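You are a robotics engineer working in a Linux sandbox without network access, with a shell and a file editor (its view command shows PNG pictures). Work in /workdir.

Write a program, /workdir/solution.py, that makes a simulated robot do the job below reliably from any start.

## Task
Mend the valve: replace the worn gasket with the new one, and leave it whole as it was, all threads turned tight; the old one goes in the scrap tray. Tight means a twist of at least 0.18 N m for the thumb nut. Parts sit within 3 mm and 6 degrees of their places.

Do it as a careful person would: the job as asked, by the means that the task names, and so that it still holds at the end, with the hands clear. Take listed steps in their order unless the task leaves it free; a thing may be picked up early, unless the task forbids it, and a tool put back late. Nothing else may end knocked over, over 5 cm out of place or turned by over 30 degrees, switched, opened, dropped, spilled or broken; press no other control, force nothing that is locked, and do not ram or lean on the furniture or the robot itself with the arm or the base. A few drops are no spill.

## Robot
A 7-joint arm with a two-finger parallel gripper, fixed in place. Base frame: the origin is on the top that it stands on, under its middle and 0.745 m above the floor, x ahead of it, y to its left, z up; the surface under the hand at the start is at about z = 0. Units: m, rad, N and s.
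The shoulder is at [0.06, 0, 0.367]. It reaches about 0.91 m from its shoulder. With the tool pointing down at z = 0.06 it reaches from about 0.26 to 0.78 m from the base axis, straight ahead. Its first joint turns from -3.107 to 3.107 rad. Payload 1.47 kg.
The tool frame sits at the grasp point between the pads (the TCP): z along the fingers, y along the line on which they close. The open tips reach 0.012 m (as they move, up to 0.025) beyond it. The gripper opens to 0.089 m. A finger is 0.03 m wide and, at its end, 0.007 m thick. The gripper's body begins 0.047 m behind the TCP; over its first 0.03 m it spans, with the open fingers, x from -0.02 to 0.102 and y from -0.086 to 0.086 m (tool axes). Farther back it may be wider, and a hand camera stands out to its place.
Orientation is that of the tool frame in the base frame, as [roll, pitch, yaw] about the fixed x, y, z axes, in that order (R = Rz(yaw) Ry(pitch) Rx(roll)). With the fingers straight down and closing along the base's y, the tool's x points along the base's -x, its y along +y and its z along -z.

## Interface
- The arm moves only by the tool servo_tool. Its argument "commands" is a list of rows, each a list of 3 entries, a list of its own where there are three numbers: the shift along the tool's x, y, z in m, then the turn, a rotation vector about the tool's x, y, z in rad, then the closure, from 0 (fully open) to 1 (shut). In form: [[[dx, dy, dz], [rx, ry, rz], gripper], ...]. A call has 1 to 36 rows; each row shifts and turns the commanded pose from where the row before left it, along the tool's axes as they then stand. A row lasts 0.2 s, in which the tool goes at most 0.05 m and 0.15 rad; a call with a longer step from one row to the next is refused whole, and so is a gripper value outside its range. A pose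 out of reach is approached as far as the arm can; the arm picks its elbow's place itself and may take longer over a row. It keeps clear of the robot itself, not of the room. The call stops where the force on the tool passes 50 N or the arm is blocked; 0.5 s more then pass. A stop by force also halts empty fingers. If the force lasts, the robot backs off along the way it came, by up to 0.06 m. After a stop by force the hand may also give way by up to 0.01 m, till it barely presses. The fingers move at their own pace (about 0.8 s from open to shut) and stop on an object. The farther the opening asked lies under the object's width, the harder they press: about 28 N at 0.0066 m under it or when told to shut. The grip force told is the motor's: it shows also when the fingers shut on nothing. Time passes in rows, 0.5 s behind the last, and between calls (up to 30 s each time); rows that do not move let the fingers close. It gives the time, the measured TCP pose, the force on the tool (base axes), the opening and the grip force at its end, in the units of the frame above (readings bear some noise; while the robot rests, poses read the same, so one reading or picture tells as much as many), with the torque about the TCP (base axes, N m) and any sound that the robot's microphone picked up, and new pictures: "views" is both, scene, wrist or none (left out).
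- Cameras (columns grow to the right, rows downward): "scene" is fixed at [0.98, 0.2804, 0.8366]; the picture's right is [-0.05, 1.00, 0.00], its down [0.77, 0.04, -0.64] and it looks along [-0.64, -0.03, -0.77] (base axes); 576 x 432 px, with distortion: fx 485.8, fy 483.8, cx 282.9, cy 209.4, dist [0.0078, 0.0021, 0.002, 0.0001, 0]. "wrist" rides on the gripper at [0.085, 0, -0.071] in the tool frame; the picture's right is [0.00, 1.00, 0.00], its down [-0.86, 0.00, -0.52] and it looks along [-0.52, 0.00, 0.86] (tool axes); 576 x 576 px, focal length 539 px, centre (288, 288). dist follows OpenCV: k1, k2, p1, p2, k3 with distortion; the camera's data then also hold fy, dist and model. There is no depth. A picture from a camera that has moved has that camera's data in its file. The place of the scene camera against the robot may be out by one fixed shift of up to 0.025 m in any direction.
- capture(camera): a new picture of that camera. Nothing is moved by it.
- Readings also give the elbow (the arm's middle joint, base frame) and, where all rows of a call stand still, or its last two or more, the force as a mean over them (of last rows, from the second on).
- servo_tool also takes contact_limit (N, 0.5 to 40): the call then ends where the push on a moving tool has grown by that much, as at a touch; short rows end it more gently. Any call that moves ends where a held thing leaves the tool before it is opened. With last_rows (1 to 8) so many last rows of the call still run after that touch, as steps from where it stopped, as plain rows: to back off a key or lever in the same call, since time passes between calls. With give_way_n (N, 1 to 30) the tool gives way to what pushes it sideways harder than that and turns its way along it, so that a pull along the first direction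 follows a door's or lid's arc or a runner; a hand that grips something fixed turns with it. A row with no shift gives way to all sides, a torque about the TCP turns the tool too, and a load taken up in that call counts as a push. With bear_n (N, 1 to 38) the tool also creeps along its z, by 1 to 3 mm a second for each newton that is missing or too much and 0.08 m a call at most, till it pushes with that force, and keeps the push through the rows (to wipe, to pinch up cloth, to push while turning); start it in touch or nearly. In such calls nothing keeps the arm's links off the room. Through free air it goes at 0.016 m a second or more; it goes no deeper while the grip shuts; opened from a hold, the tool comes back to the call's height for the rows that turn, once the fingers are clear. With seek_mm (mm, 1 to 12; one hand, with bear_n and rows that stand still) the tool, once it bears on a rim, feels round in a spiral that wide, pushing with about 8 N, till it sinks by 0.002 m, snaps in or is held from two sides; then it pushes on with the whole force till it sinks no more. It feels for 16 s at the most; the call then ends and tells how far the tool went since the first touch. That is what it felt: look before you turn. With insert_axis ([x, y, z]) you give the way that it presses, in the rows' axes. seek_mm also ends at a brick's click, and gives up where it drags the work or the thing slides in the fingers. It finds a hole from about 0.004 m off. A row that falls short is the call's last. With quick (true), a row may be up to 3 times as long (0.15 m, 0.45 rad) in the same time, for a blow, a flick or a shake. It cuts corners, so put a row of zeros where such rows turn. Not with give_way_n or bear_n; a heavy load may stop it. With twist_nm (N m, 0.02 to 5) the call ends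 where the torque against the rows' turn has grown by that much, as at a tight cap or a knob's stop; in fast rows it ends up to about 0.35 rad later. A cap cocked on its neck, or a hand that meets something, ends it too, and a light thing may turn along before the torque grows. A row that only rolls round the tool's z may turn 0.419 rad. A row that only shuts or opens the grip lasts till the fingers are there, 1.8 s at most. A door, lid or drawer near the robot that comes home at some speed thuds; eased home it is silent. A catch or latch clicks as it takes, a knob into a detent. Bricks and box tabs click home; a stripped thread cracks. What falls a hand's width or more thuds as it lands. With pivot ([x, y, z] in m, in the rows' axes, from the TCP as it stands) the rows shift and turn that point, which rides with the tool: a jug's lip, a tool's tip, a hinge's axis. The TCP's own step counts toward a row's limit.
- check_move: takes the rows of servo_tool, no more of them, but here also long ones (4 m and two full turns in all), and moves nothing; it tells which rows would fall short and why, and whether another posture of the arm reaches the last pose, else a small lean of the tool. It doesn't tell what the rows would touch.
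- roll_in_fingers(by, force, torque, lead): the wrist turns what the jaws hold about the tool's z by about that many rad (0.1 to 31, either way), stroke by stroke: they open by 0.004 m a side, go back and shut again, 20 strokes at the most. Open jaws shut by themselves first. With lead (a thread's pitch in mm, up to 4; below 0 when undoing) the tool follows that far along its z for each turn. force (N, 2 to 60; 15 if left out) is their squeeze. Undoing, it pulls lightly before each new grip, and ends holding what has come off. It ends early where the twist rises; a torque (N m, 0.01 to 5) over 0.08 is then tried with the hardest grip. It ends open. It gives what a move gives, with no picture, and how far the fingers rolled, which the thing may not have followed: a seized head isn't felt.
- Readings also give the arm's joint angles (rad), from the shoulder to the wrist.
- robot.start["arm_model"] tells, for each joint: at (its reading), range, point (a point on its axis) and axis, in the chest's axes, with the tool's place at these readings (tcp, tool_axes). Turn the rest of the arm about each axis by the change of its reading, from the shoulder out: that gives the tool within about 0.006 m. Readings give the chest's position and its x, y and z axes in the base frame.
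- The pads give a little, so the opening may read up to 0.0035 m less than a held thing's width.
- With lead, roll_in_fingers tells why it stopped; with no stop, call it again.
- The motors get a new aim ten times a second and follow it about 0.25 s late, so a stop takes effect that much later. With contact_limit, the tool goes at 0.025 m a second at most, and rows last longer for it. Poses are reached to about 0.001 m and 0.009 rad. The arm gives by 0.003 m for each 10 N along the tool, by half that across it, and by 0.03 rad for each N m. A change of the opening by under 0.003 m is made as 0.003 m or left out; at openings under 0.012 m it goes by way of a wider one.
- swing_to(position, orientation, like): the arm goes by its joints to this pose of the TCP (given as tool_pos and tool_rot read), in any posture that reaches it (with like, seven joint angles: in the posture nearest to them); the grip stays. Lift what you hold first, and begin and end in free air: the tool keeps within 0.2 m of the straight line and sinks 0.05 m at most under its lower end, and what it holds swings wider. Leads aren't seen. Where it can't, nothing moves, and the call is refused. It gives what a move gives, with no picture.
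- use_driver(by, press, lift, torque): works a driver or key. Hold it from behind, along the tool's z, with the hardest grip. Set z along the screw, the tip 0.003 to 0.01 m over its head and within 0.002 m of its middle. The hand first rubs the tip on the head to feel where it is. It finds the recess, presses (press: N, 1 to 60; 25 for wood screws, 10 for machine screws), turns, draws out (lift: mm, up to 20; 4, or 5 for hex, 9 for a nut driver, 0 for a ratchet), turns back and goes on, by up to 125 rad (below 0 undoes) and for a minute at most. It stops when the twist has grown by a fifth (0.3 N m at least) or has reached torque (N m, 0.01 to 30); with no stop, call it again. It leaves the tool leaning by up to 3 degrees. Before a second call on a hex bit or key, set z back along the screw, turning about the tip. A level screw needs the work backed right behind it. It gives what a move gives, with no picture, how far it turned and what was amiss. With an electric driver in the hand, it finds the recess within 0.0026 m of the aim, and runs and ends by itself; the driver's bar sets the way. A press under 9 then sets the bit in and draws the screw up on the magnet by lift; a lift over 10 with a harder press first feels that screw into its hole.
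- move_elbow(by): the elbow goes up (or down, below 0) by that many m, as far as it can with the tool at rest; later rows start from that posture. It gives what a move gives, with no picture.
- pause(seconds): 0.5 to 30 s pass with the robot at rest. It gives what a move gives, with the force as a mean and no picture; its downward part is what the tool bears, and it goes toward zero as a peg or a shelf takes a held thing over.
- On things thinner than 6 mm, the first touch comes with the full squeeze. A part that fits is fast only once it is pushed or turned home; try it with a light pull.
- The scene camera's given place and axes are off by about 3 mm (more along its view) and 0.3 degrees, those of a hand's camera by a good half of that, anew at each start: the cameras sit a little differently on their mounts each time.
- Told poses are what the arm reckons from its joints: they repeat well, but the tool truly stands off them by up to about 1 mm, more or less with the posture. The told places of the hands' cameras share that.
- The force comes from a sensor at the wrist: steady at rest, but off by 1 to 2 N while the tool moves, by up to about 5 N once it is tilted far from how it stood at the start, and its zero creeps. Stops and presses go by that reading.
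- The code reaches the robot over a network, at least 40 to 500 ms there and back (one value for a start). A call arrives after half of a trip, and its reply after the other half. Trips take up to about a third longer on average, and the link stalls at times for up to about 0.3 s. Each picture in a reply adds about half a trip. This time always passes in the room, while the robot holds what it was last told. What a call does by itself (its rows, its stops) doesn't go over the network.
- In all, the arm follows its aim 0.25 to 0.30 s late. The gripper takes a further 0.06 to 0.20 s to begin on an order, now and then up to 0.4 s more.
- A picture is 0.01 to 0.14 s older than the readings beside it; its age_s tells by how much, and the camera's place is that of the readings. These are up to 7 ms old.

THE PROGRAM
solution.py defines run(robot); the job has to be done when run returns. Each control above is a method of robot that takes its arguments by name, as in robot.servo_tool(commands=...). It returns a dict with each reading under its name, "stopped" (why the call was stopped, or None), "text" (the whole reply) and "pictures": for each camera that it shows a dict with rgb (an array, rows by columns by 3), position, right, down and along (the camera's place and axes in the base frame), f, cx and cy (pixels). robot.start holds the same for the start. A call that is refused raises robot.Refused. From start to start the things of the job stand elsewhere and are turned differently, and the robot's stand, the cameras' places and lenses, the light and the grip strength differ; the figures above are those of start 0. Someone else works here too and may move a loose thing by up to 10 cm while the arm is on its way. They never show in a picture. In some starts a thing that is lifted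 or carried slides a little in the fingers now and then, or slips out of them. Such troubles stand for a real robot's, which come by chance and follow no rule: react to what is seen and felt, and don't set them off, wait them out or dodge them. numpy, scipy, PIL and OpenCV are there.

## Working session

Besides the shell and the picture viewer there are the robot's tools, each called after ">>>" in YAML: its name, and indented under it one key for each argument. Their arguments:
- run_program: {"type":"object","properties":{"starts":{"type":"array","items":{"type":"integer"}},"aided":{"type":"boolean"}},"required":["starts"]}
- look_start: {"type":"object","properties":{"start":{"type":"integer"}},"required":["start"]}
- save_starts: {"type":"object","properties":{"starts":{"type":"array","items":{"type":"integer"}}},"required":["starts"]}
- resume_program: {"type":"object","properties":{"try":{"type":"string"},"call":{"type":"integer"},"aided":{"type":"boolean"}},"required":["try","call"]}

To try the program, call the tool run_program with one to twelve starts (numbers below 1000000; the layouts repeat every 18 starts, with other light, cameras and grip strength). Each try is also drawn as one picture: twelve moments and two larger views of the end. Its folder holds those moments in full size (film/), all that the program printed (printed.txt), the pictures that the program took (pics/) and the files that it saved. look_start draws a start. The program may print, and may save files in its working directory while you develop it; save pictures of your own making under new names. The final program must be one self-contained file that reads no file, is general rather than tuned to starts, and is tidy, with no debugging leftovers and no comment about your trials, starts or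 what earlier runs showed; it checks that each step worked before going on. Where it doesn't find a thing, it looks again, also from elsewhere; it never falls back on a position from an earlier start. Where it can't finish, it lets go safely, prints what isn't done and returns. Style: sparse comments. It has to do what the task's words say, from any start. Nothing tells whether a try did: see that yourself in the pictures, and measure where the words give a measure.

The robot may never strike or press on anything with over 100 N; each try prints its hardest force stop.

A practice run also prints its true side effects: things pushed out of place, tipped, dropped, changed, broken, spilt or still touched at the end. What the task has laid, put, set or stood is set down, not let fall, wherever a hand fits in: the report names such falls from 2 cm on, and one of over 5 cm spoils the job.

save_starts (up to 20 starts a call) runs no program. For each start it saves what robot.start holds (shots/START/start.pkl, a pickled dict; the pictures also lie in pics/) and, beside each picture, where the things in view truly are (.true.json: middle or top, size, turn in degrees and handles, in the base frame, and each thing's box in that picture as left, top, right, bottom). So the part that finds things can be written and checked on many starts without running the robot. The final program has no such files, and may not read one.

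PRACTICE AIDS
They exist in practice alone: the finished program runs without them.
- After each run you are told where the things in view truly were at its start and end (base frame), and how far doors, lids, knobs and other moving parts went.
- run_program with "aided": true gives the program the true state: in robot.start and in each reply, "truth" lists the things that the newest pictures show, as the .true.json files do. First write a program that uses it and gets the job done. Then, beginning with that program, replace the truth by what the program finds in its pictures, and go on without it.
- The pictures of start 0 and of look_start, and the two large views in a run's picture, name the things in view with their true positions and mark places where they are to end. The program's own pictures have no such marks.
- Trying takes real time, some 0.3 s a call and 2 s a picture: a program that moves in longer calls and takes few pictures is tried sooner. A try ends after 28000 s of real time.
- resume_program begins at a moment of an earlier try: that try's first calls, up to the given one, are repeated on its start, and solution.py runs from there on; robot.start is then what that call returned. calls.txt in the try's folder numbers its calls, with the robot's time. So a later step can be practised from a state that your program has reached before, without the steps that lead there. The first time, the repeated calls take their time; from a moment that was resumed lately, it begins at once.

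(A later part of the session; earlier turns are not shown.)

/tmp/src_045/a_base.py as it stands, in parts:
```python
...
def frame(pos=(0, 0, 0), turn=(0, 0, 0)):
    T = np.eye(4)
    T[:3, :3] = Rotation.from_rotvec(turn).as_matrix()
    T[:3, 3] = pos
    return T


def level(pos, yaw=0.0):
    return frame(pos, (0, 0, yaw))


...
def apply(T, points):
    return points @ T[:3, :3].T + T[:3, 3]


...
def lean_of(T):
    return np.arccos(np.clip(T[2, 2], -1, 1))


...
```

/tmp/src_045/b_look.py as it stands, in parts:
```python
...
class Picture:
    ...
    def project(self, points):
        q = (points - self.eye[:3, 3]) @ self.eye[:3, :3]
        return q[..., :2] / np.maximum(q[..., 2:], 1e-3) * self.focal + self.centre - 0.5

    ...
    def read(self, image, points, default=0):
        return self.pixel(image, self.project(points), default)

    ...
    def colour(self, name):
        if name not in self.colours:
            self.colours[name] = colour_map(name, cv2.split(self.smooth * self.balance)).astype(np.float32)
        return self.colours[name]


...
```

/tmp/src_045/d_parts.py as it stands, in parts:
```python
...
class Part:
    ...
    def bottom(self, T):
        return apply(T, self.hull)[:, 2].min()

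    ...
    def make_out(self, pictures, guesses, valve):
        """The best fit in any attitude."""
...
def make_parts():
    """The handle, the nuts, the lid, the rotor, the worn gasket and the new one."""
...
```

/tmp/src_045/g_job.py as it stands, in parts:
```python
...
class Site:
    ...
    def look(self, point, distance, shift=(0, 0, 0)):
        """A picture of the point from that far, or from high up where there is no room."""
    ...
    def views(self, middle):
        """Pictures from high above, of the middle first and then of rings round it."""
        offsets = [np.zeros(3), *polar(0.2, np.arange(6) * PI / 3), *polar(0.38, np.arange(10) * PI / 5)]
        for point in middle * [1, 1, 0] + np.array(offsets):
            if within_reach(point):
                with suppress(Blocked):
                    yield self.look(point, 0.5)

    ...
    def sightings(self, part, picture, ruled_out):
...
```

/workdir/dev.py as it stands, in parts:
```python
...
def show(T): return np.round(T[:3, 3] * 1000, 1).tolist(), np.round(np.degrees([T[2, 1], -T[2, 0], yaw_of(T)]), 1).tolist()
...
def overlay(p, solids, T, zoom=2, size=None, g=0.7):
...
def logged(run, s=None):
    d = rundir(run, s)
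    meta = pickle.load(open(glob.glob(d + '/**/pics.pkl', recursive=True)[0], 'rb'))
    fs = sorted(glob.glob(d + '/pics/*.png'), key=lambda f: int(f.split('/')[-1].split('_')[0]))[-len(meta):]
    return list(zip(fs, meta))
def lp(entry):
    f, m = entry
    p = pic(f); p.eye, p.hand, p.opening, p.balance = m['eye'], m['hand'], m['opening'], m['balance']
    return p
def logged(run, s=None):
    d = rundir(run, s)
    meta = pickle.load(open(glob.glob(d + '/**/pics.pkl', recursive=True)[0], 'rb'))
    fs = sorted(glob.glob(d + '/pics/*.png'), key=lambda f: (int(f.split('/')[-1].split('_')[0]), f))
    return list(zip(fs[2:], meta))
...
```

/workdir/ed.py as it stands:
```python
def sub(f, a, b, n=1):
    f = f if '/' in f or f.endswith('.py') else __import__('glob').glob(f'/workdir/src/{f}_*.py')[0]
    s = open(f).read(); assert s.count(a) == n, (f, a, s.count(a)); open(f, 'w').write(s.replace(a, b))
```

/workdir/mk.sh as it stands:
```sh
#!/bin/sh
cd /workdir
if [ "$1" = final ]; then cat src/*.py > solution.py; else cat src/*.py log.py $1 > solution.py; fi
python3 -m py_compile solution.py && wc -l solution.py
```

```bash
cd /workdir && cat dev.py && ls runs/045_start95/pics | sed -n 30,70p
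```

```text
import glob, json, pickle, sys, time
import numpy as np, cv2
from PIL import Image
SRC = sorted(glob.glob('/workdir/src/[a-z]_*.py'))
for f in SRC:
    exec(compile(open(f).read(), f, 'exec'))
from viz import save, gam
MOUNT = np.eye(4); MOUNT[:3] = np.array([[0, 1, 0], [-0.856, 0, -0.517], [-0.517, 0, 0.856], [0.085, 0, -0.071]]).T
def pic(f, opening=0.0888):
    c = json.load(open(f.replace('.png', '.json')))
    c['rgb'] = np.array(Image.open(f).convert('RGB'))
    p = Picture(c)
    p.told = p.eye
    if 'wrist' in f: p.hand, p.opening = p.told @ inv(MOUNT), opening
    return p
def rp(run, n, opening=0.0888):
    return pic(glob.glob(f'/workdir/runs/{run:03d}_*/pics/{n:03d}_wrist.png')[0], opening)
def things(s):
    out = {}
    for c in ('scene', 'wrist'):
        for t in json.load(open(f'/workdir/shots/{s % 18}/pics/000_{c}.true.json'))['things']:
            out.setdefault(t['name'], t)
    return out
def show(T): return np.round(T[:3, 3] * 1000, 1).tolist(), np.round(np.degrees([T[2, 1], -T[2, 0], yaw_of(T)]), 1).tolist()
def valve_truth(s):
    t = things(s)['valve handle']; return level([*t['centre'][:2], 0], np.radians(t['yaw']))
def survey(s, run=17):
    return [pic(f) for f in sorted(glob.glob(f'/workdir/runs/{run:03d}_start{s}/pics/*_wrist.png'))[1:]]
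def overlay(p, solids, T, zoom=2, size=None, g=0.7):
    pts, n, col = outline(p, solids, T)
    uv = p.project(apply(T, pts))
    im = cv2.resize(gam(p.rgb, g), None, fx=zoom, fy=zoom, interpolation=cv2.INTER_CUBIC)
    for q in (uv + 0.5) * zoom - 0.5:
        cv2.circle(im, (int(round(q[0] * 16)), int(round(q[1] * 16))), 16, (0, 255, 0), -1, cv2.LINE_AA, 4)
    if size and len(uv):
        c = np.clip(((uv.min(0) + uv.max(0)) / 2 * zoom).astype(int), size // 2, np.array(im.shape[1::-1]) - size // 2)
        im = im[c[1] - size // 2:c[1] + size // 2, c[0] - size // 2:c[0] + size // 2]
    return im
def rundir(run, s=None):
    return glob.glob(f'/workdir/runs/{run:03d}_start{"*" if s is None else s}')[0]
def logged(run, s=None):
    d = rundir(run, s)
    meta = pickle.load(open(glob.glob(d + '/**/pics.pkl', recursive=True)[0], 'rb'))
    fs = sorted(glob.glob(d + '/pics/*.png'), key=lambda f: int(f.split('/')[-1].split('_')[0]))[-len(meta):]
    return list(zip(fs, meta))
def lp(entry):
    f, m = entry
    p = pic(f); p.eye, p.hand, p.opening, p.balance = m['eye'], m['hand'], m['opening'], m['balance']
    return p
def logged(run, s=None):
    d = rundir(run, s)
    meta = pickle.load(open(glob.glob(d + '/**/pics.pkl', recursive=True)[0], 'rb'))
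    fs = sorted(glob.glob(d + '/pics/*.png'), key=lambda f: (int(f.split('/')[-1].split('_')[0]), f))
    return list(zip(fs[2:], meta))
def crop(p, point, size=380, zoom=2, g=0.8):
    im = cv2.resize(gam(p.rgb, g), None, fx=zoom, fy=zoom, interpolation=cv2.INTER_CUBIC)
    c = np.clip((p.project(np.array(point, float)) * zoom).astype(int), size // 2, np.array(im.shape[1::-1]) - size // 2)
    return im[c[1] - size // 2:c[1] + size // 2, c[0] - size // 2:c[0] + size // 2]
046_wrist.png
050_wrist.json
050_wrist.png
057_wrist.json
057_wrist.png
063_wrist.json
063_wrist.png
067_wrist.json
067_wrist.png
071_wrist.json
071_wrist.png
073_wrist.json
073_wrist.png
076_wrist.json
076_wrist.png
108_wrist.json
108_wrist.png
113_wrist.json
113_wrist.png
117_wrist.json
117_wrist.png
121_wrist.json
121_wrist.png
123_wrist.json
123_wrist.png
126_wrist.json
126_wrist.png
157_wrist.json
157_wrist.png
162_wrist.json
162_wrist.png
166_wrist.json
166_wrist.png
175_wrist.json
175_wrist.png
177_wrist.json
177_wrist.png
180_wrist.json
180_wrist.png
207_scene.json
207_scene.png
```

```bash
cd /workdir && cat > /tmp/e47.py <<'EOF'
import sys; sys.path.append('/workdir')
from ed import sub
sub('b', """        return self.colours[name]
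""", """        return self.colours[name]

    def paint_out(self, name, points):
        \"\"\"Takes the thing with these corners out of that colour's map.\"\"\"
        hull = cv2.convexHull(np.rint(self.project(points)).astype(np.int32))
        cv2.fillConvexPoly(self.colour(name), hull, 0)
        cv2.polylines(self.colour(name), [hull], True, 0, 3)
""")
sub('g', """    def find(self, part):
        \"\"\"Looks round for the part, whichever way up it lies.\"\"\"
        ruled_out = [other.middle for other in self.parts if other is not part and other.name == part.name]
        for picture in self.views(part.middle):
            for quality, rough in self.sightings(part, picture, ruled_out):
""", """    def twins(self, part):
        return [other for other in self.parts if other is not part and other.name == part.name]

    def without_twins(self, part, picture):
        for twin in self.twins(part):
            picture.paint_out(part.solids[0].colour, apply(twin.pose, twin.hull))
        return picture

    def find(self, part):
        \"\"\"Looks round for the part, whichever way up it lies.\"\"\"
        ruled_out = [twin.middle for twin in self.twins(part)]
        for picture in self.views(part.middle):
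            for quality, rough in self.sightings(part, self.without_twins(part, picture), ruled_out):
""")
sub('g', "pictures.append(self.look(middle, 0.28, shift))", "pictures.append(self.without_twins(part, self.look(middle, 0.28, shift)))")
EOF
python3 /tmp/e47.py && cat > /tmp/t47.py <<'EOF'
import os; os.chdir('/workdir'); import sys; sys.path.append('/workdir')
exec(open('dev.py').read())
L = logged(45, 95)
handle, nuts, lid, rotor, worn, new = make_parts()
valve = level((0.2373, -0.1878, 0), np.radians(-45))
nuts[0].pose = frame((0.4678, -0.2878, 0.0003)); nuts[1].pose = frame((0.5177, -0.2378, 0.0002))
nut = nuts[2]; ims = []
for idx in ([35, 36, 37], [43, 44, 45], [56, 57, 58], [65, 66, 67]):
    ps = [lp(L[k]) for k in idx]
    for p in ps:
        for t in nuts[:2]: p.paint_out('yellow', apply(t.pose, t.hull))
    for mid in ((0.449, -0.305, 0.007), (0.452, -0.301, 0.012)):
        f = nut.make_out(ps, [frame(mid) @ T for T in nut.attitudes], valve)
        print(idx, round(f.quality, 2), show(f.pose), np.degrees(lean_of(f.pose)).round(), nut.bottom(f.pose).round(4))
    ims.append(np.hstack([overlay(p, nut.solids, f.pose, 3, 300) for p in ps]))
cv2.imwrite('pics/m.png', np.vstack(ims[:3])[..., ::-1])
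EOF
python3 /tmp/t47.py
```

```text
[35, 36, 37] 0.63 ([444.3, -296.3, 12.2], [15.8, 55.1, -40.8]) 90.0 -0.0006
[35, 36, 37] 0.62 ([444.3, -296.3, 12.0], [55.6, -13.9, 47.2]) 90.0 -0.0006
[43, 44, 45] 0.59 ([444.4, -296.2, 13.0], [-57.3, 1.9, -144.7]) 89.0 0.0002
[43, 44, 45] 0.58 ([444.4, -296.3, 13.0], [-54.5, 17.6, -128.7]) 89.0 0.0003
[56, 57, 58] 0.6 ([444.2, -296.7, 12.9], [-34.7, 45.6, -93.1]) 89.0 0.0003
[56, 57, 58] 0.6 ([444.3, -296.7, 13.1], [54.3, -18.4, 52.8]) 89.0 0.0003
[65, 66, 67] 0.68 ([442.0, -297.4, 12.3], [30.4, -48.5, 95.4]) 89.0 -0.0005
[65, 66, 67] 0.67 ([442.0, -297.4, 12.3], [53.6, -20.3, 58.0]) 89.0 -0.0005
```

View /workdir/pics/m.png

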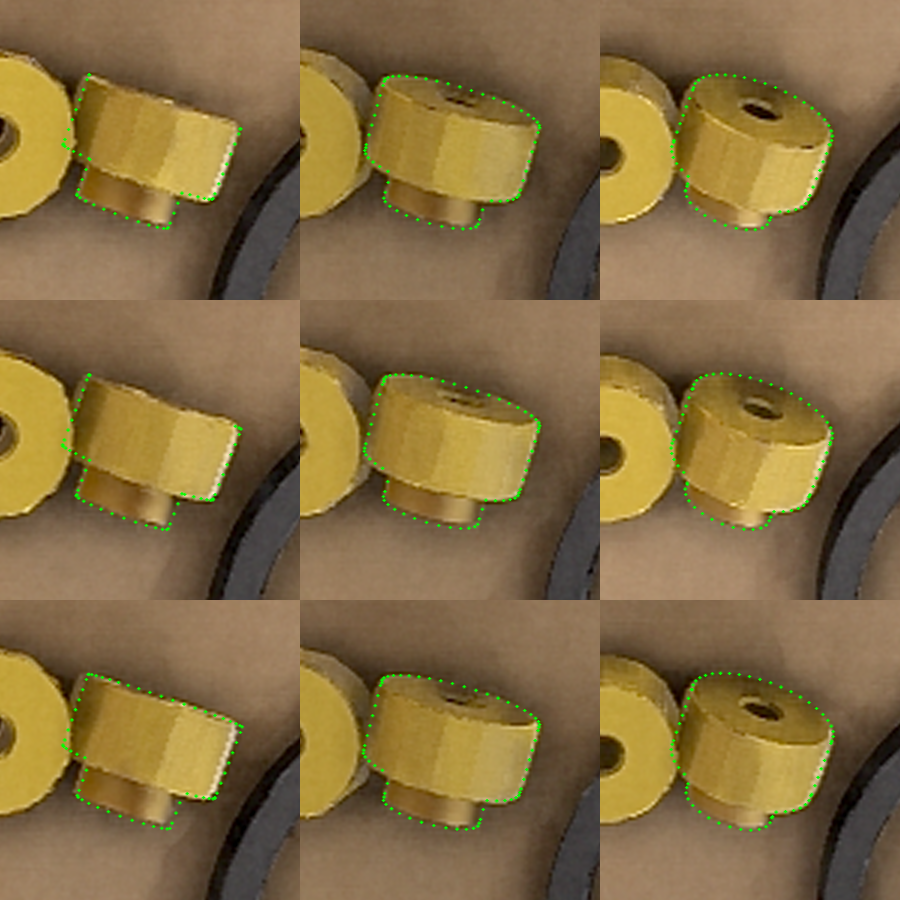

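```bash
cd /workdir && cat drop.py stress.py > x.py; echo "_N = dict(handle=0, lid=4, rotor=4, worn=2)" >> x.py; ./mk.sh x.py
```

```text
1754 solution.py
```

>>> run_program:
  starts: [91,92,93,94,96,97,98,99]
  aided: true

```text
start 91: the program ran to its end; ended at 1438 s after 557 calls; force stops 0; side effects: none; picture: runs/046_start91/film.png
truly, at the start (base frame, m): new gasket middle [0.381, 0.471, 0.005], turned -51.0 degrees; valve lid middle [0.213, 0.353, 0.1], turned 45.0 degrees; thumb nut middle [0.169, 0.397, 0.095], turned 45.0 degrees; thumb nut middle [0.203, 0.269, 0.096], turned 45.0 degrees; thumb nut middle [0.296, 0.363, 0.096], turned 45.0 degrees; valve handle middle [0.223, 0.343, 0.145], turned 45.0 degrees; valve scrap top [0.435, 0.647, 0.004], turned 45.0 degrees
truly, at the end (base frame, m): new gasket middle [0.381, 0.471, 0.005], turned -51.0 degrees; valve rotor middle [0.223, 0.343, 0.106], turned 45.0 degrees; valve lid middle [0.213, 0.353, 0.1], turned 45.0 degrees; thumb nut middle [0.343, 0.243, 0.01], turned -15.0 degrees; thumb nut middle [0.293, 0.214, 0.01], turned -105.0 degrees; thumb nut middle [0.483, 0.513, 0.01], turned -168.0 degrees; valve handle middle [0.493, 0.433, 0.018], turned 40.0 degrees; valve scrap top [0.435, 0.647, 0.004], turned 45.0 degrees
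Stopped: in the way. Not done: rotor, worn gasket.
547 1438.0 END cpu 239 {'FIND': 5, 'UNTWIST': 4, 'CRAMPED': 7, 'slipped': 4, 'REFUSED': 2}
lid0:0 lid1:0 lid2: lid3:0/0 rotor0: FAIL

start 92: the program ran to its end; ended at 1642 s after 524 calls; force stops 0; side effects: none; picture: runs/046_start92/film.png
truly, at the start (base frame, m): new gasket middle [0.266, 0.534, 0.005], turned 135.0 degrees; valve lid middle [0.213, 0.353, 0.1], turned 45.0 degrees; thumb nut middle [0.169, 0.397, 0.095], turned 45.0 degrees; thumb nut middle [0.203, 0.269, 0.096], turned 45.0 degrees; thumb nut middle [0.296, 0.363, 0.096], turned 45.0 degrees; valve handle middle [0.223, 0.343, 0.145], turned 45.0 degrees
truly, at the end (base frame, m): new gasket middle [0.266, 0.534, 0.005], turned 135.0 degrees; valve rotor middle [0.223, 0.343, 0.106], turned 45.0 degrees; valve lid middle [0.219, 0.33, 0.1], turned 166.0 degrees; thumb nut middle [0.183, 0.483, 0.01], turned 136.0 degrees; thumb nut middle [0.163, 0.543, 0.01], turned 150.0 degrees; valve handle middle [0.243, 0.653, 0.018], turned 80.0 degrees; valve scrap top [0.452, 0.671, 0.004], turned 59.0 degrees
Stopped: in the way. Not done: rotor, worn gasket.
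516 1642.0 END cpu 238 {'FIND': 5, 'UNTWIST': 3, 'CRAMPED': 6, 'slipped': 3, 'TURNOVER': 1, 'REFUSED': 2}
lid0:180/0 lid1:0 lid2: lid3:0 rotor0: FAIL

start 93: the program ran to its end; ended at 1547 s after 602 calls; force stops 0; side effects: none; picture: runs/046_start93/film.png
truly, at the start (base frame, m): new gasket middle [0.386, 0.32, 0.005], turned -60.0 degrees; valve rotor middle [0.223, 0.272, 0.106], turned 45.0 degrees; valve lid middle [0.213, 0.282, 0.1], turned 45.0 degrees; thumb nut middle [0.169, 0.326, 0.095], turned 45.0 degrees; thumb nut middle [0.203, 0.199, 0.096], turned 45.0 degrees; thumb nut middle [0.296, 0.292, 0.096], turned 45.0 degrees; valve handle middle [0.223, 0.272, 0.145], turned 45.0 degrees; valve scrap top [0.435, 0.576, 0.004], turned 45.0 degrees
truly, at the end (base frame, m): new gasket middle [0.386, 0.32, 0.005], turned -60.0 degrees; valve rotor middle [0.223, 0.272, 0.106], turned 45.0 degrees; valve lid middle [0.237, 0.276, 0.1], turned -75.0 degrees; thumb nut middle [0.364, 0.222, 0.01], turned 55.0 degrees; thumb nut middle [0.573, 0.442, 0.01], turned 59.0 degrees; thumb nut middle [0.533, 0.483, 0.01], turned 101.0 degrees; valve handle middle [0.242, 0.582, 0.018], turned 80.0 degrees; valve scrap top [0.455, 0.599, 0.004], turned 32.0 degrees
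Stopped: in the way. Not done: rotor, worn gasket.
595 1547.1 END cpu 266 {'FIND': 5, 'UNTWIST': 2, 'CRAMPED': 3, 'slipped': 3, 'TURNOVER': 1, 'REFUSED': 1}
lid0: lid1:38 lid2:179/0 lid3:0 rotor0: FAIL

start 94: the program ran to its end; ended at 1699 s after 588 calls; force stops 0; side effects: none; picture: runs/046_start94/film.png
truly, at the start (base frame, m): new gasket middle [0.459, 0.361, 0.005], turned 85.0 degrees; valve lid middle [0.248, 0.317, 0.1], turned 45.0 degrees; thumb nut middle [0.204, 0.361, 0.095], turned 45.0 degrees; thumb nut middle [0.238, 0.234, 0.096], turned 45.0 degrees; thumb nut middle [0.332, 0.327, 0.096], turned 45.0 degrees; valve handle middle [0.258, 0.308, 0.145], turned 45.0 degrees; valve scrap top [0.47, 0.612, 0.004], turned 45.0 degrees; leaflet middle [0.108, 0.6, 0.133], turned 48.0 degrees
truly, at the end (base frame, m): new gasket middle [0.459, 0.361, 0.005], turned 85.0 degrees; valve rotor middle [0.258, 0.308, 0.106], turned 45.0 degrees; valve lid middle [0.249, 0.318, 0.1], turned 45.0 degrees; thumb nut middle [0.419, 0.268, 0.01], turned 92.0 degrees; thumb nut middle [0.368, 0.398, 0.01], turned 122.0 degrees; thumb nut middle [0.377, 0.208, 0.01], turned 61.0 degrees; valve handle middle [0.429, 0.458, 0.018], turned 60.0 degrees; valve scrap top [0.475, 0.614, 0.004], turned 43.0 degrees
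Stopped: in the way. Not done: rotor, worn gasket.
582 1698.7 END cpu 266 {'FIND': 5, 'slipped': 3, 'TURNOVER': 1}
lid0:0 lid1:179/0 lid2: lid3:0 rotor0: FAIL

start 96: the program ran to its end; ended at 1493 s after 577 calls; force stops 1, the hardest at 90 N; side effects: none; picture: runs/046_start96/film.png
truly, at the start (base frame, m): new gasket middle [0.204, 0.383, 0.005], turned 159.0 degrees; valve rotor middle [0.294, 0.272, 0.106], turned 45.0 degrees; valve lid middle [0.284, 0.282, 0.1], turned 45.0 degrees; thumb nut middle [0.24, 0.326, 0.095], turned 45.0 degrees; thumb nut middle [0.274, 0.199, 0.096], turned 45.0 degrees; thumb nut middle [0.367, 0.292, 0.096], turned 45.0 degrees; valve handle middle [0.294, 0.272, 0.145], turned 45.0 degrees; valve scrap top [0.506, 0.576, 0.004], turned 45.0 degrees; leaflet middle [0.02, 0.486, 0.133], turned 52.0 degrees
truly, at the end (base frame, m): new gasket middle [0.204, 0.383, 0.005], turned 159.0 degrees; valve rotor middle [0.293, 0.272, 0.106], turned 45.0 degrees; valve lid middle [0.29, 0.259, 0.1], turned 165.0 degrees; thumb nut middle [0.453, 0.222, 0.01], turned 113.0 degrees; thumb nut middle [0.403, 0.162, 0.01], turned 71.0 degrees; valve scrap top [0.511, 0.584, 0.004], turned 49.0 degrees
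Stopped: in the way. Not done: rotor, worn gasket.
570 1493.1 END cpu 247 {'FIND': 5, 'UNTWIST': 2, 'BLOCKED': 1, 'CRAMPED': 4, 'slipped': 3, 'TURNOVER': 1, 'REFUSED': 1}
lid0:0 lid1:179/0 lid2: lid3:0 rotor0: FAIL

start 97: the program ran to its end; ended at 1516 s after 593 calls; force stops 0; side effects: none; picture: runs/046_start97/film.png
truly, at the start (base frame, m): new gasket middle [0.383, 0.368, 0.005], turned 11.0 degrees; valve rotor middle [0.223, 0.272, 0.106], turned 45.0 degrees; valve lid middle [0.213, 0.282, 0.1], turned 45.0 degrees; thumb nut middle [0.169, 0.326, 0.095], turned 45.0 degrees; thumb nut middle [0.203, 0.199, 0.096], turned 45.0 degrees; thumb nut middle [0.296, 0.292, 0.096], turned 45.0 degrees; valve handle middle [0.223, 0.272, 0.145], turned 45.0 degrees; valve scrap top [0.435, 0.576, 0.004], turned 45.0 degrees; leaflet middle [0.055, 0.551, 0.133], turned 64.0 degrees
truly, at the end (base frame, m): new gasket middle [0.385, 0.367, 0.005], turned 12.0 degrees; valve rotor middle [0.223, 0.272, 0.106], turned 45.0 degrees; valve lid middle [0.213, 0.282, 0.1], turned 45.0 degrees; thumb nut middle [0.333, 0.162, 0.01], turned 36.0 degrees; thumb nut middle [0.473, 0.302, 0.01], turned 141.0 degrees; valve handle middle [0.394, 0.252, 0.018], turned 40.0 degrees; valve scrap top [0.435, 0.576, 0.004], turned 45.0 degrees
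Stopped: in the way. Not done: rotor, worn gasket.
583 1515.9 END cpu 240 {'FIND': 5, 'UNTWIST': 2, 'CRAMPED': 5, 'slipped': 4, 'REFUSED': 2}
lid0:0 lid1:4 lid2: lid3:0/0 rotor0: FAIL

start 98: the program ran to its end; ended at 1370 s after 512 calls; force stops 0; side effects: valve lid was dropped, not set down; picture: runs/046_start98/film.png
truly, at the start (base frame, m): new gasket middle [0.463, -0.026, 0.005], turned 171.0 degrees; valve lid middle [0.3, 0.099, 0.1], turned 0.0 degrees; thumb nut middle [0.3, 0.161, 0.095], turned 0.0 degrees; thumb nut middle [0.234, 0.047, 0.096], turned 0.0 degrees; thumb nut middle [0.366, 0.047, 0.096], turned 0.0 degrees; valve handle middle [0.3, 0.085, 0.145], turned 0.0 degrees; valve scrap top [0.665, 0.15, 0.004], turned 0.0 degrees; leaflet middle [0.421, 0.4, 0.133], turned -14.0 degrees
truly, at the end (base frame, m): 
Stopped: in the way. Not done: rotor, worn gasket.
504 1370.4 END cpu 243 {'FIND': 7, 'UNTWIST': 1, 'slipped': 4, 'TURNOVER': 2}
lid0:35 lid1:0 lid2:153/28 lid3:179 FAIL rotor0: FAIL

start 99: the program ran to its end; ended at 1505 s after 542 calls; force stops 0; side effects: none; picture: runs/046_start99/film.png
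truly, at the start (base frame, m): new gasket middle [0.364, -0.388, 0.005], turned 171.0 degrees; valve lid middle [0.282, -0.142, 0.1], turned -45.0 degrees; thumb nut middle [0.326, -0.098, 0.095], turned -45.0 degrees; thumb nut middle [0.199, -0.132, 0.096], turned -45.0 degrees; thumb nut middle [0.292, -0.225, 0.096], turned -45.0 degrees; valve handle middle [0.272, -0.152, 0.145], turned -45.0 degrees; valve scrap top [0.576, -0.364, 0.004], turned -45.0 degrees; leaflet middle [0.411, 0.072, 0.133], turned -30.0 degrees; scrap tray middle [0.576, -0.364, 0.011], turned -45.0 degrees
truly, at the end (base frame, m): new gasket middle [0.364, -0.388, 0.005], turned 171.0 degrees; valve rotor middle [0.272, -0.152, 0.106], turned -45.0 degrees; valve spring middle [0.271, -0.151, 0.084], turned -45.0 degrees; thrust washer middle [0.271, -0.151, 0.097], turned -45.0 degrees; valve lid middle [0.438, -0.267, 0.02], turned 86.0 degrees; thumb nut middle [0.373, -0.292, 0.01], turned 18.0 degrees; thumb nut middle [0.432, -0.322, 0.01], turned 19.0 degrees; thumb nut middle [0.622, -0.201, 0.01], turned 3.0 degrees; valve handle middle [0.453, -0.472, 0.018], turned -40.0 degrees; valve scrap top [0.576, -0.364, 0.004], turned -45.0 degrees
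Stopped: in the way. Not done: rotor, worn gasket.
534 1505.1 END cpu 230 {'FIND': 8, 'UNTWIST': 3, 'CRAMPED': 3, 'slipped': 4, 'TURNOVER': 3}
lid0: lid1:0/0 lid2: lid3:0/124/124/179 FAIL rotor0: FAIL
```

```bash
cd /workdir; grep -n -B8 -A6 "RAISE BLOCKED" runs/046_start96/log.txt | cut -c1-260; for s in 98 99; do echo "=== $s"; awk '/CYCLE lid 2/,/CYCLE rotor/' runs/046_start$s/log.txt | grep -E "CYCLE|RAISE|FIND|found|TURNOVER|turned|reach|UNTWIST|  put|MOVED|INJ|hand lid" | cut -c1-230; done
```

```text
388-534 1378.6     make_out 3 q 0.31 ('[178.2, 564.8, 45.8] [10.5, 52.7, 139.2]', 'lean 110', 'bottom -4.0') # [149, 150, 151]
389-534 1378.6   examined False
390-534 1378.6     make_out 1 q 0.38 ('[105.3, 457.8, 55.1] [-46.3, -30.8, 18.5]', 'lean 104', 'bottom 4.5') # [146]
391-534 1378.6     make_out 1 q 0.39 ('[-14.9, 607.8, 41.5] [-39.3, -40.0, -173.4]', 'lean 102', 'bottom -9.1') # [146]
392-536 1390.1     servo_tool {} z 0.3965 F [0.4, 0.2, -0.1] T 0.03 w 0.0886 ["out of reach, approached as far as the arm can: row 24 (row 24: the arm would meet the robot's body; short by 0.006 m and 0.017 rad)"] 
393-536 1390.1 RAISE CRAMPED a pose is out of reach
394-536 1390.1 UNTWIST [2.52, -0.895, -0.361, 2.632, -0.417, 1.004, 0.34] [ 2.05  0.33  0.4   0.01 -0.    0.4  -0.  ]
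395-538 1393.3     servo_tool {} z 0.374 F [0.5, 0.1, -0.3] T 0.03 w 0.0886 [] stopped in row 9: the force on the tool passed its limit at 90 N (the readings are from af
396:538 1393.3 RAISE BLOCKED the arm was stopped on its way
397-545 1443.1     at [-0.25  0.42  0.39  0.    0.3 ] over 0.39 [ 1.   -0.85 -0.92  2.29 -0.83  1.22  0.63]
398-546 1443.1     make_out 1 q 0.40 ('[269.4, -169.5, 47.1] [-57.2, 2.1, 14.9]', 'lean 92', 'bottom -3.1') # [152]
399-546 1443.1     make_out 1 q 0.32 ('[376.1, 101.1, 47.6] [50.2, 8.4, -150.2]', 'lean 63', 'bottom 3.5') # [152]
400-546 1443.1     make_out 1 q 0.11 ('[257.8, 94.5, 57.2] [52.0, -22.8, -92.4]', 'lean 97', 'bottom 6.5') # [152]
401-546 1443.1     make_out 1 q 0.28 ('[150.0, -212.5, 55.0] [-15.7, -54.7, -27.8]', 'lean 84', 'bottom 5.4') # [152]
402-546 1443.1     make_out 1 q 0.42 ('[234.8, -220.5, 34.2] [0.4, -56.0, 88.9]', 'lean 102', 'bottom -16.5') # [152]
=== 98
278  800.4 CYCLE lid 2
283  812.7   reach lid [ 0.34  0.25  0.13 -0.07 -0.    0.   -0.  ] awk 0.87
291  833.9   hand lid #71 [0.69, 0.69] chg [0.4, 0.2, -0.0] [0.2, -0.3, -0.0] w 0.048 27.9 | true [0.3, 0.098, 0.1] yaw 0.0 tilt 0 err [0.3, 0.4, 0.2] dyaw 0.0
295  841.9 INJECTED at [460.6, 177.5, 217.0] [-0.1, 0.2, 145.3]
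295  841.9 RAISE LOST it slipped out of the fingers
297  844.9 FIND lid
311  875.0   found #74 [0.18, 0.25] [419.0, 162.2, 38.5] [24.6, -7.8, -36.3] lean 153 | true [0.426, 0.178, 0.042] yaw -16.0 tilt 29 err [-10.4, -7.7, -21.3] dyaw -20.3
317  909.4 TURNOVER lid
321  920.6   reach lid [ 0.46  0.33  0.09  3.03  0.14 -0.25 -0.02] awk 3.99
330  947.3 RAISE LOST the lid is not where it was
332  950.3 FIND lid
345  978.1   found #85 [0.24, 0.67] [415.5, 159.3, 28.9] [26.7, 4.5, 107.6] lean 28 | true [0.426, 0.178, 0.042] yaw -16.0 tilt 29 err [1.8, -1.0, 4.6] dyaw 123.6
350 1013.0   reach lid [0.42 0.41 0.07 1.73 0.49 0.05 0.01] awk 0.17
359 1039.6   hand lid #93 [0.67, 0.66] chg [-0.9, -0.6, 0.5] [-0.2, 0.2, -0.1] w 0.0473 27.4 | true [0.427, 0.177, 0.042] yaw -16.0 tilt 28 err [2.1, -0.5, 4.8] dyaw 123.5
364 1051.9   hand lid #94 [0.59, 0.59] chg [-0.1, -0.1, -0.1] [-0.0, -0.0, 0.0] w 0.0473 27.1 | true [0.482, 0.178, 0.032] yaw -120.0 tilt 0 err [0.3, -0.7, 0.2] dyaw 120.2
366 1056.0   put [470.6, 184.9, 0.8] [0.2, 0.0, -0.2] home [300.2, 84.9, 80.3] [0.0, -0.2, -0.1] q [0.44, 0.517, -0.016, 2.297, 0.031, 0.326, 0.136]
369 1058.9 CYCLE lid 3
369 1058.9   reach lid [ 0.42  0.45  0.05 -0.17  0.    0.    0.  ] awk 0.02
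377 1069.2   hand lid #98 [0.69, 0.66] chg [-0.1, -0.1, 0.0] [-0.2, -0.0, -0.1] w 0.0475 27.6 | true [0.483, 0.177, 0.02] yaw -120.0 tilt 0 err [-0.1, 0.5, 0.4] dyaw 119.4
381 1077.1 INJECTED at [328.5, 98.7, 216.0] [-0.2, -0.3, -101.8]
381 1077.1 RAISE LOST it slipped out of the fingers
383 1080.6 FIND lid
394 1110.5   found #101 [0.17, 0.24] [510.4, 103.9, 42.3] [0.3, 0.9, -31.6] lean 179 
394 1110.5 TURNOVER lid
399 1146.7 FIND thumb nut
446 1246.2 RAISE STUCK the thumb nut is nowhere to be seen
448 1252.9 CYCLE rotor 0
=== 99
258  774.3 CYCLE lid 2
261  781.7   reach lid [-0.62  0.26  0.13  0.09 -0.    0.01 -0.  ] awk 0.81
269  804.2   hand lid #65 [0.71, 0.71] chg [-0.2, 0.0, 0.0] [-0.1, -0.0, -0.2] w 0.0481 27.6 | true [0.282, -0.141, 0.1] yaw -45.0 tilt 0 err [0.9, -0.5, -0.0] dyaw -0.2
274  819.8   hand lid #66 [0.64, 0.65] chg [-0.1, -0.1, -0.1] [-0.1, -0.0, 0.0] w 0.0481 27.8 | true [0.48, -0.181, 0.032] yaw -40.0 tilt 0 err [1.1, -0.2, -0.4] dyaw 0.0
276  824.4   put [472.5, -192.5, -0.2] [-0.1, -0.2, -40.0] home [273.4, -151.4, 80.0] [-0.2, -0.4, -45.2] q [-0.323, 0.531, -0.098, 2.272, 0.145, 0.344, -0.11]
279  827.7 CYCLE lid 3
279  827.7   reach lid [-0.44  0.45  0.05  0.   -0.    0.   -0.  ] awk 0.00
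287  839.8   hand lid #70 [0.71, 0.71] chg [-0.1, 0.2, -0.6] [-0.1, 0.4, -0.1] w 0.0481 27.7 | true [0.48, -0.181, 0.02] yaw -40.0 tilt 0 err [1.3, -0.2, 0.3] dyaw 0.1
289  844.2 INJECTED at [472.5, -192.4, 70.1] [0.1, -0.2, 87.5]
289  844.2 RAISE LOST it slipped out of the fingers
291  848.1 FIND lid
301  870.6   found #73 [0.87] [470.8, -191.6, 0.0] [0.0, -0.0, -39.7] lean 0 | true [0.48, -0.181, 0.02] yaw -40.0 tilt 0 err [-0.2, 0.1, 0.0] dyaw 0.3
301  870.6   reach lid [-0.44  0.45  0.05  0.    0.    0.   -0.  ] awk 0.00
309  910.3   hand lid #79 [0.69, 0.72] chg [-0.4, -0.0, -0.1] [-0.2, 0.0, -0.1] w 0.0481 27.8 | true [0.48, -0.181, 0.02] yaw -40.0 tilt 0 err [0.6, 0.6, 0.1] dyaw 0.3
313  920.0 INJECTED at [273.0, -151.3, 216.0] [0.2, -0.4, 105.3]
313  920.0 RAISE LOST it slipped out of the fingers
315  923.9 FIND lid
327  964.8   found #82 [0.18, 0.26] [274.5, -152.6, 131.1] [-23.7, -40.9, 15.1] lean 124 | true [0.292, -0.144, 0.132] yaw -60.0 tilt 56 err [-21.3, 2.7, -12.2] dyaw 75.1
327  964.8 TURNOVER lid
330  991.0   reach lid [-0.71  0.21  0.2   0.45 -0.    0.78 -0.  ] awk 2.51
332  999.8     servo_tool {'contact_limit': 15} z 0.3521 F [0.7, -1.3, 0.5] T 0.11 w 0.04 ["out of reach, approached as far as the arm can: row 7 (row 7: the arm would meet the robot's body; short by 0.007 m and 0.0 rad)"] 
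332  999.8 RAISE CRAMPED a pose is out of reach
332  999.8 UNTWIST [-1.501, -1.798, -0.077, 3.133, 0.646, 1.511, -1.173] [-0.71  0.21  0.35  0.45 -0.    0.78 -0.  ]
337 1016.8     servo_tool {'contact_limit': 15} z 0.3501 F [0.8, -1.6, 0.7] T 0.14 w 0.04 ["out of reach, approached as far as the arm can: row 5 (row 5: the arm would meet the robot's body; short by 0.008 m and 0.0 rad)"] 
337 1016.8 RAISE CRAMPED a pose is out of reach
339 1019.7 FIND lid
351 1039.9   found #87 [0.85] [274.2, -152.4, 131.3] [-24.1, -40.9, 15.9] lean 124 | true [0.292, -0.144, 0.132] yaw -60.0 tilt 56 err [-21.7, 2.8, -11.9] dyaw 75.9
351 1039.9 TURNOVER lid
354 1066.1   reach lid [-0.68  0.22  0.21 -2.72  0.01  0.1   0.  ] awk 2.50
372 1102.7   hand lid #98 [0.26, 0.32] chg [-0.0, 0.0, 0.0] [-0.0, 0.0, -0.0] w 0.0249 27.9 | true [0.292, -0.145, 0.132] yaw -64.0 tilt 55 err [-20.0, 4.8, -11.8] dyaw 78.5
375 1113.8     servo_tool {} z 0.3171 F [0.2, -0.1, -1.9] T 0.01 w 0.0249 ["out of reach, approached as far as the arm can: row 27 (row 27: the arm would meet the robot's body; short by 0.005 m and 0.105 rad)"] 
375 1113.8 RAISE CRAMPED a pose is out of reach
375 1113.8 UNTWIST LOADED [-1.396, -1.564, 1.175, 2.892, 0.958, 0.939, 0.347] [-0.68  0.32  0.32 -0.77  0.01  0.75  0.  ]
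383 1146.3   turned [447.3, -227.7, 43.7] [-21.1, -36.7, -109.9] lean 48 hand [-0.68  0.43  0.1   1.37  0.    1.44 -0.  ]
383 1146.3 FIND lid
393 1181.0   found #99 [0.15, 0.35] [424.4, -265.8, 41.8] [0.7, 0.1, -48.0] lean 179 | true [0.438, -0.267, 0.02] yaw 86.0 tilt 180 err [-27.8, 2.0, 1.8] dyaw -134.0
393 1181.0 TURNOVER lid
396 1208.6 FIND thumb nut
455 1338.5 RAISE STUCK the thumb nut is nowhere to be seen
457 1342.5 CYCLE rotor 0
```

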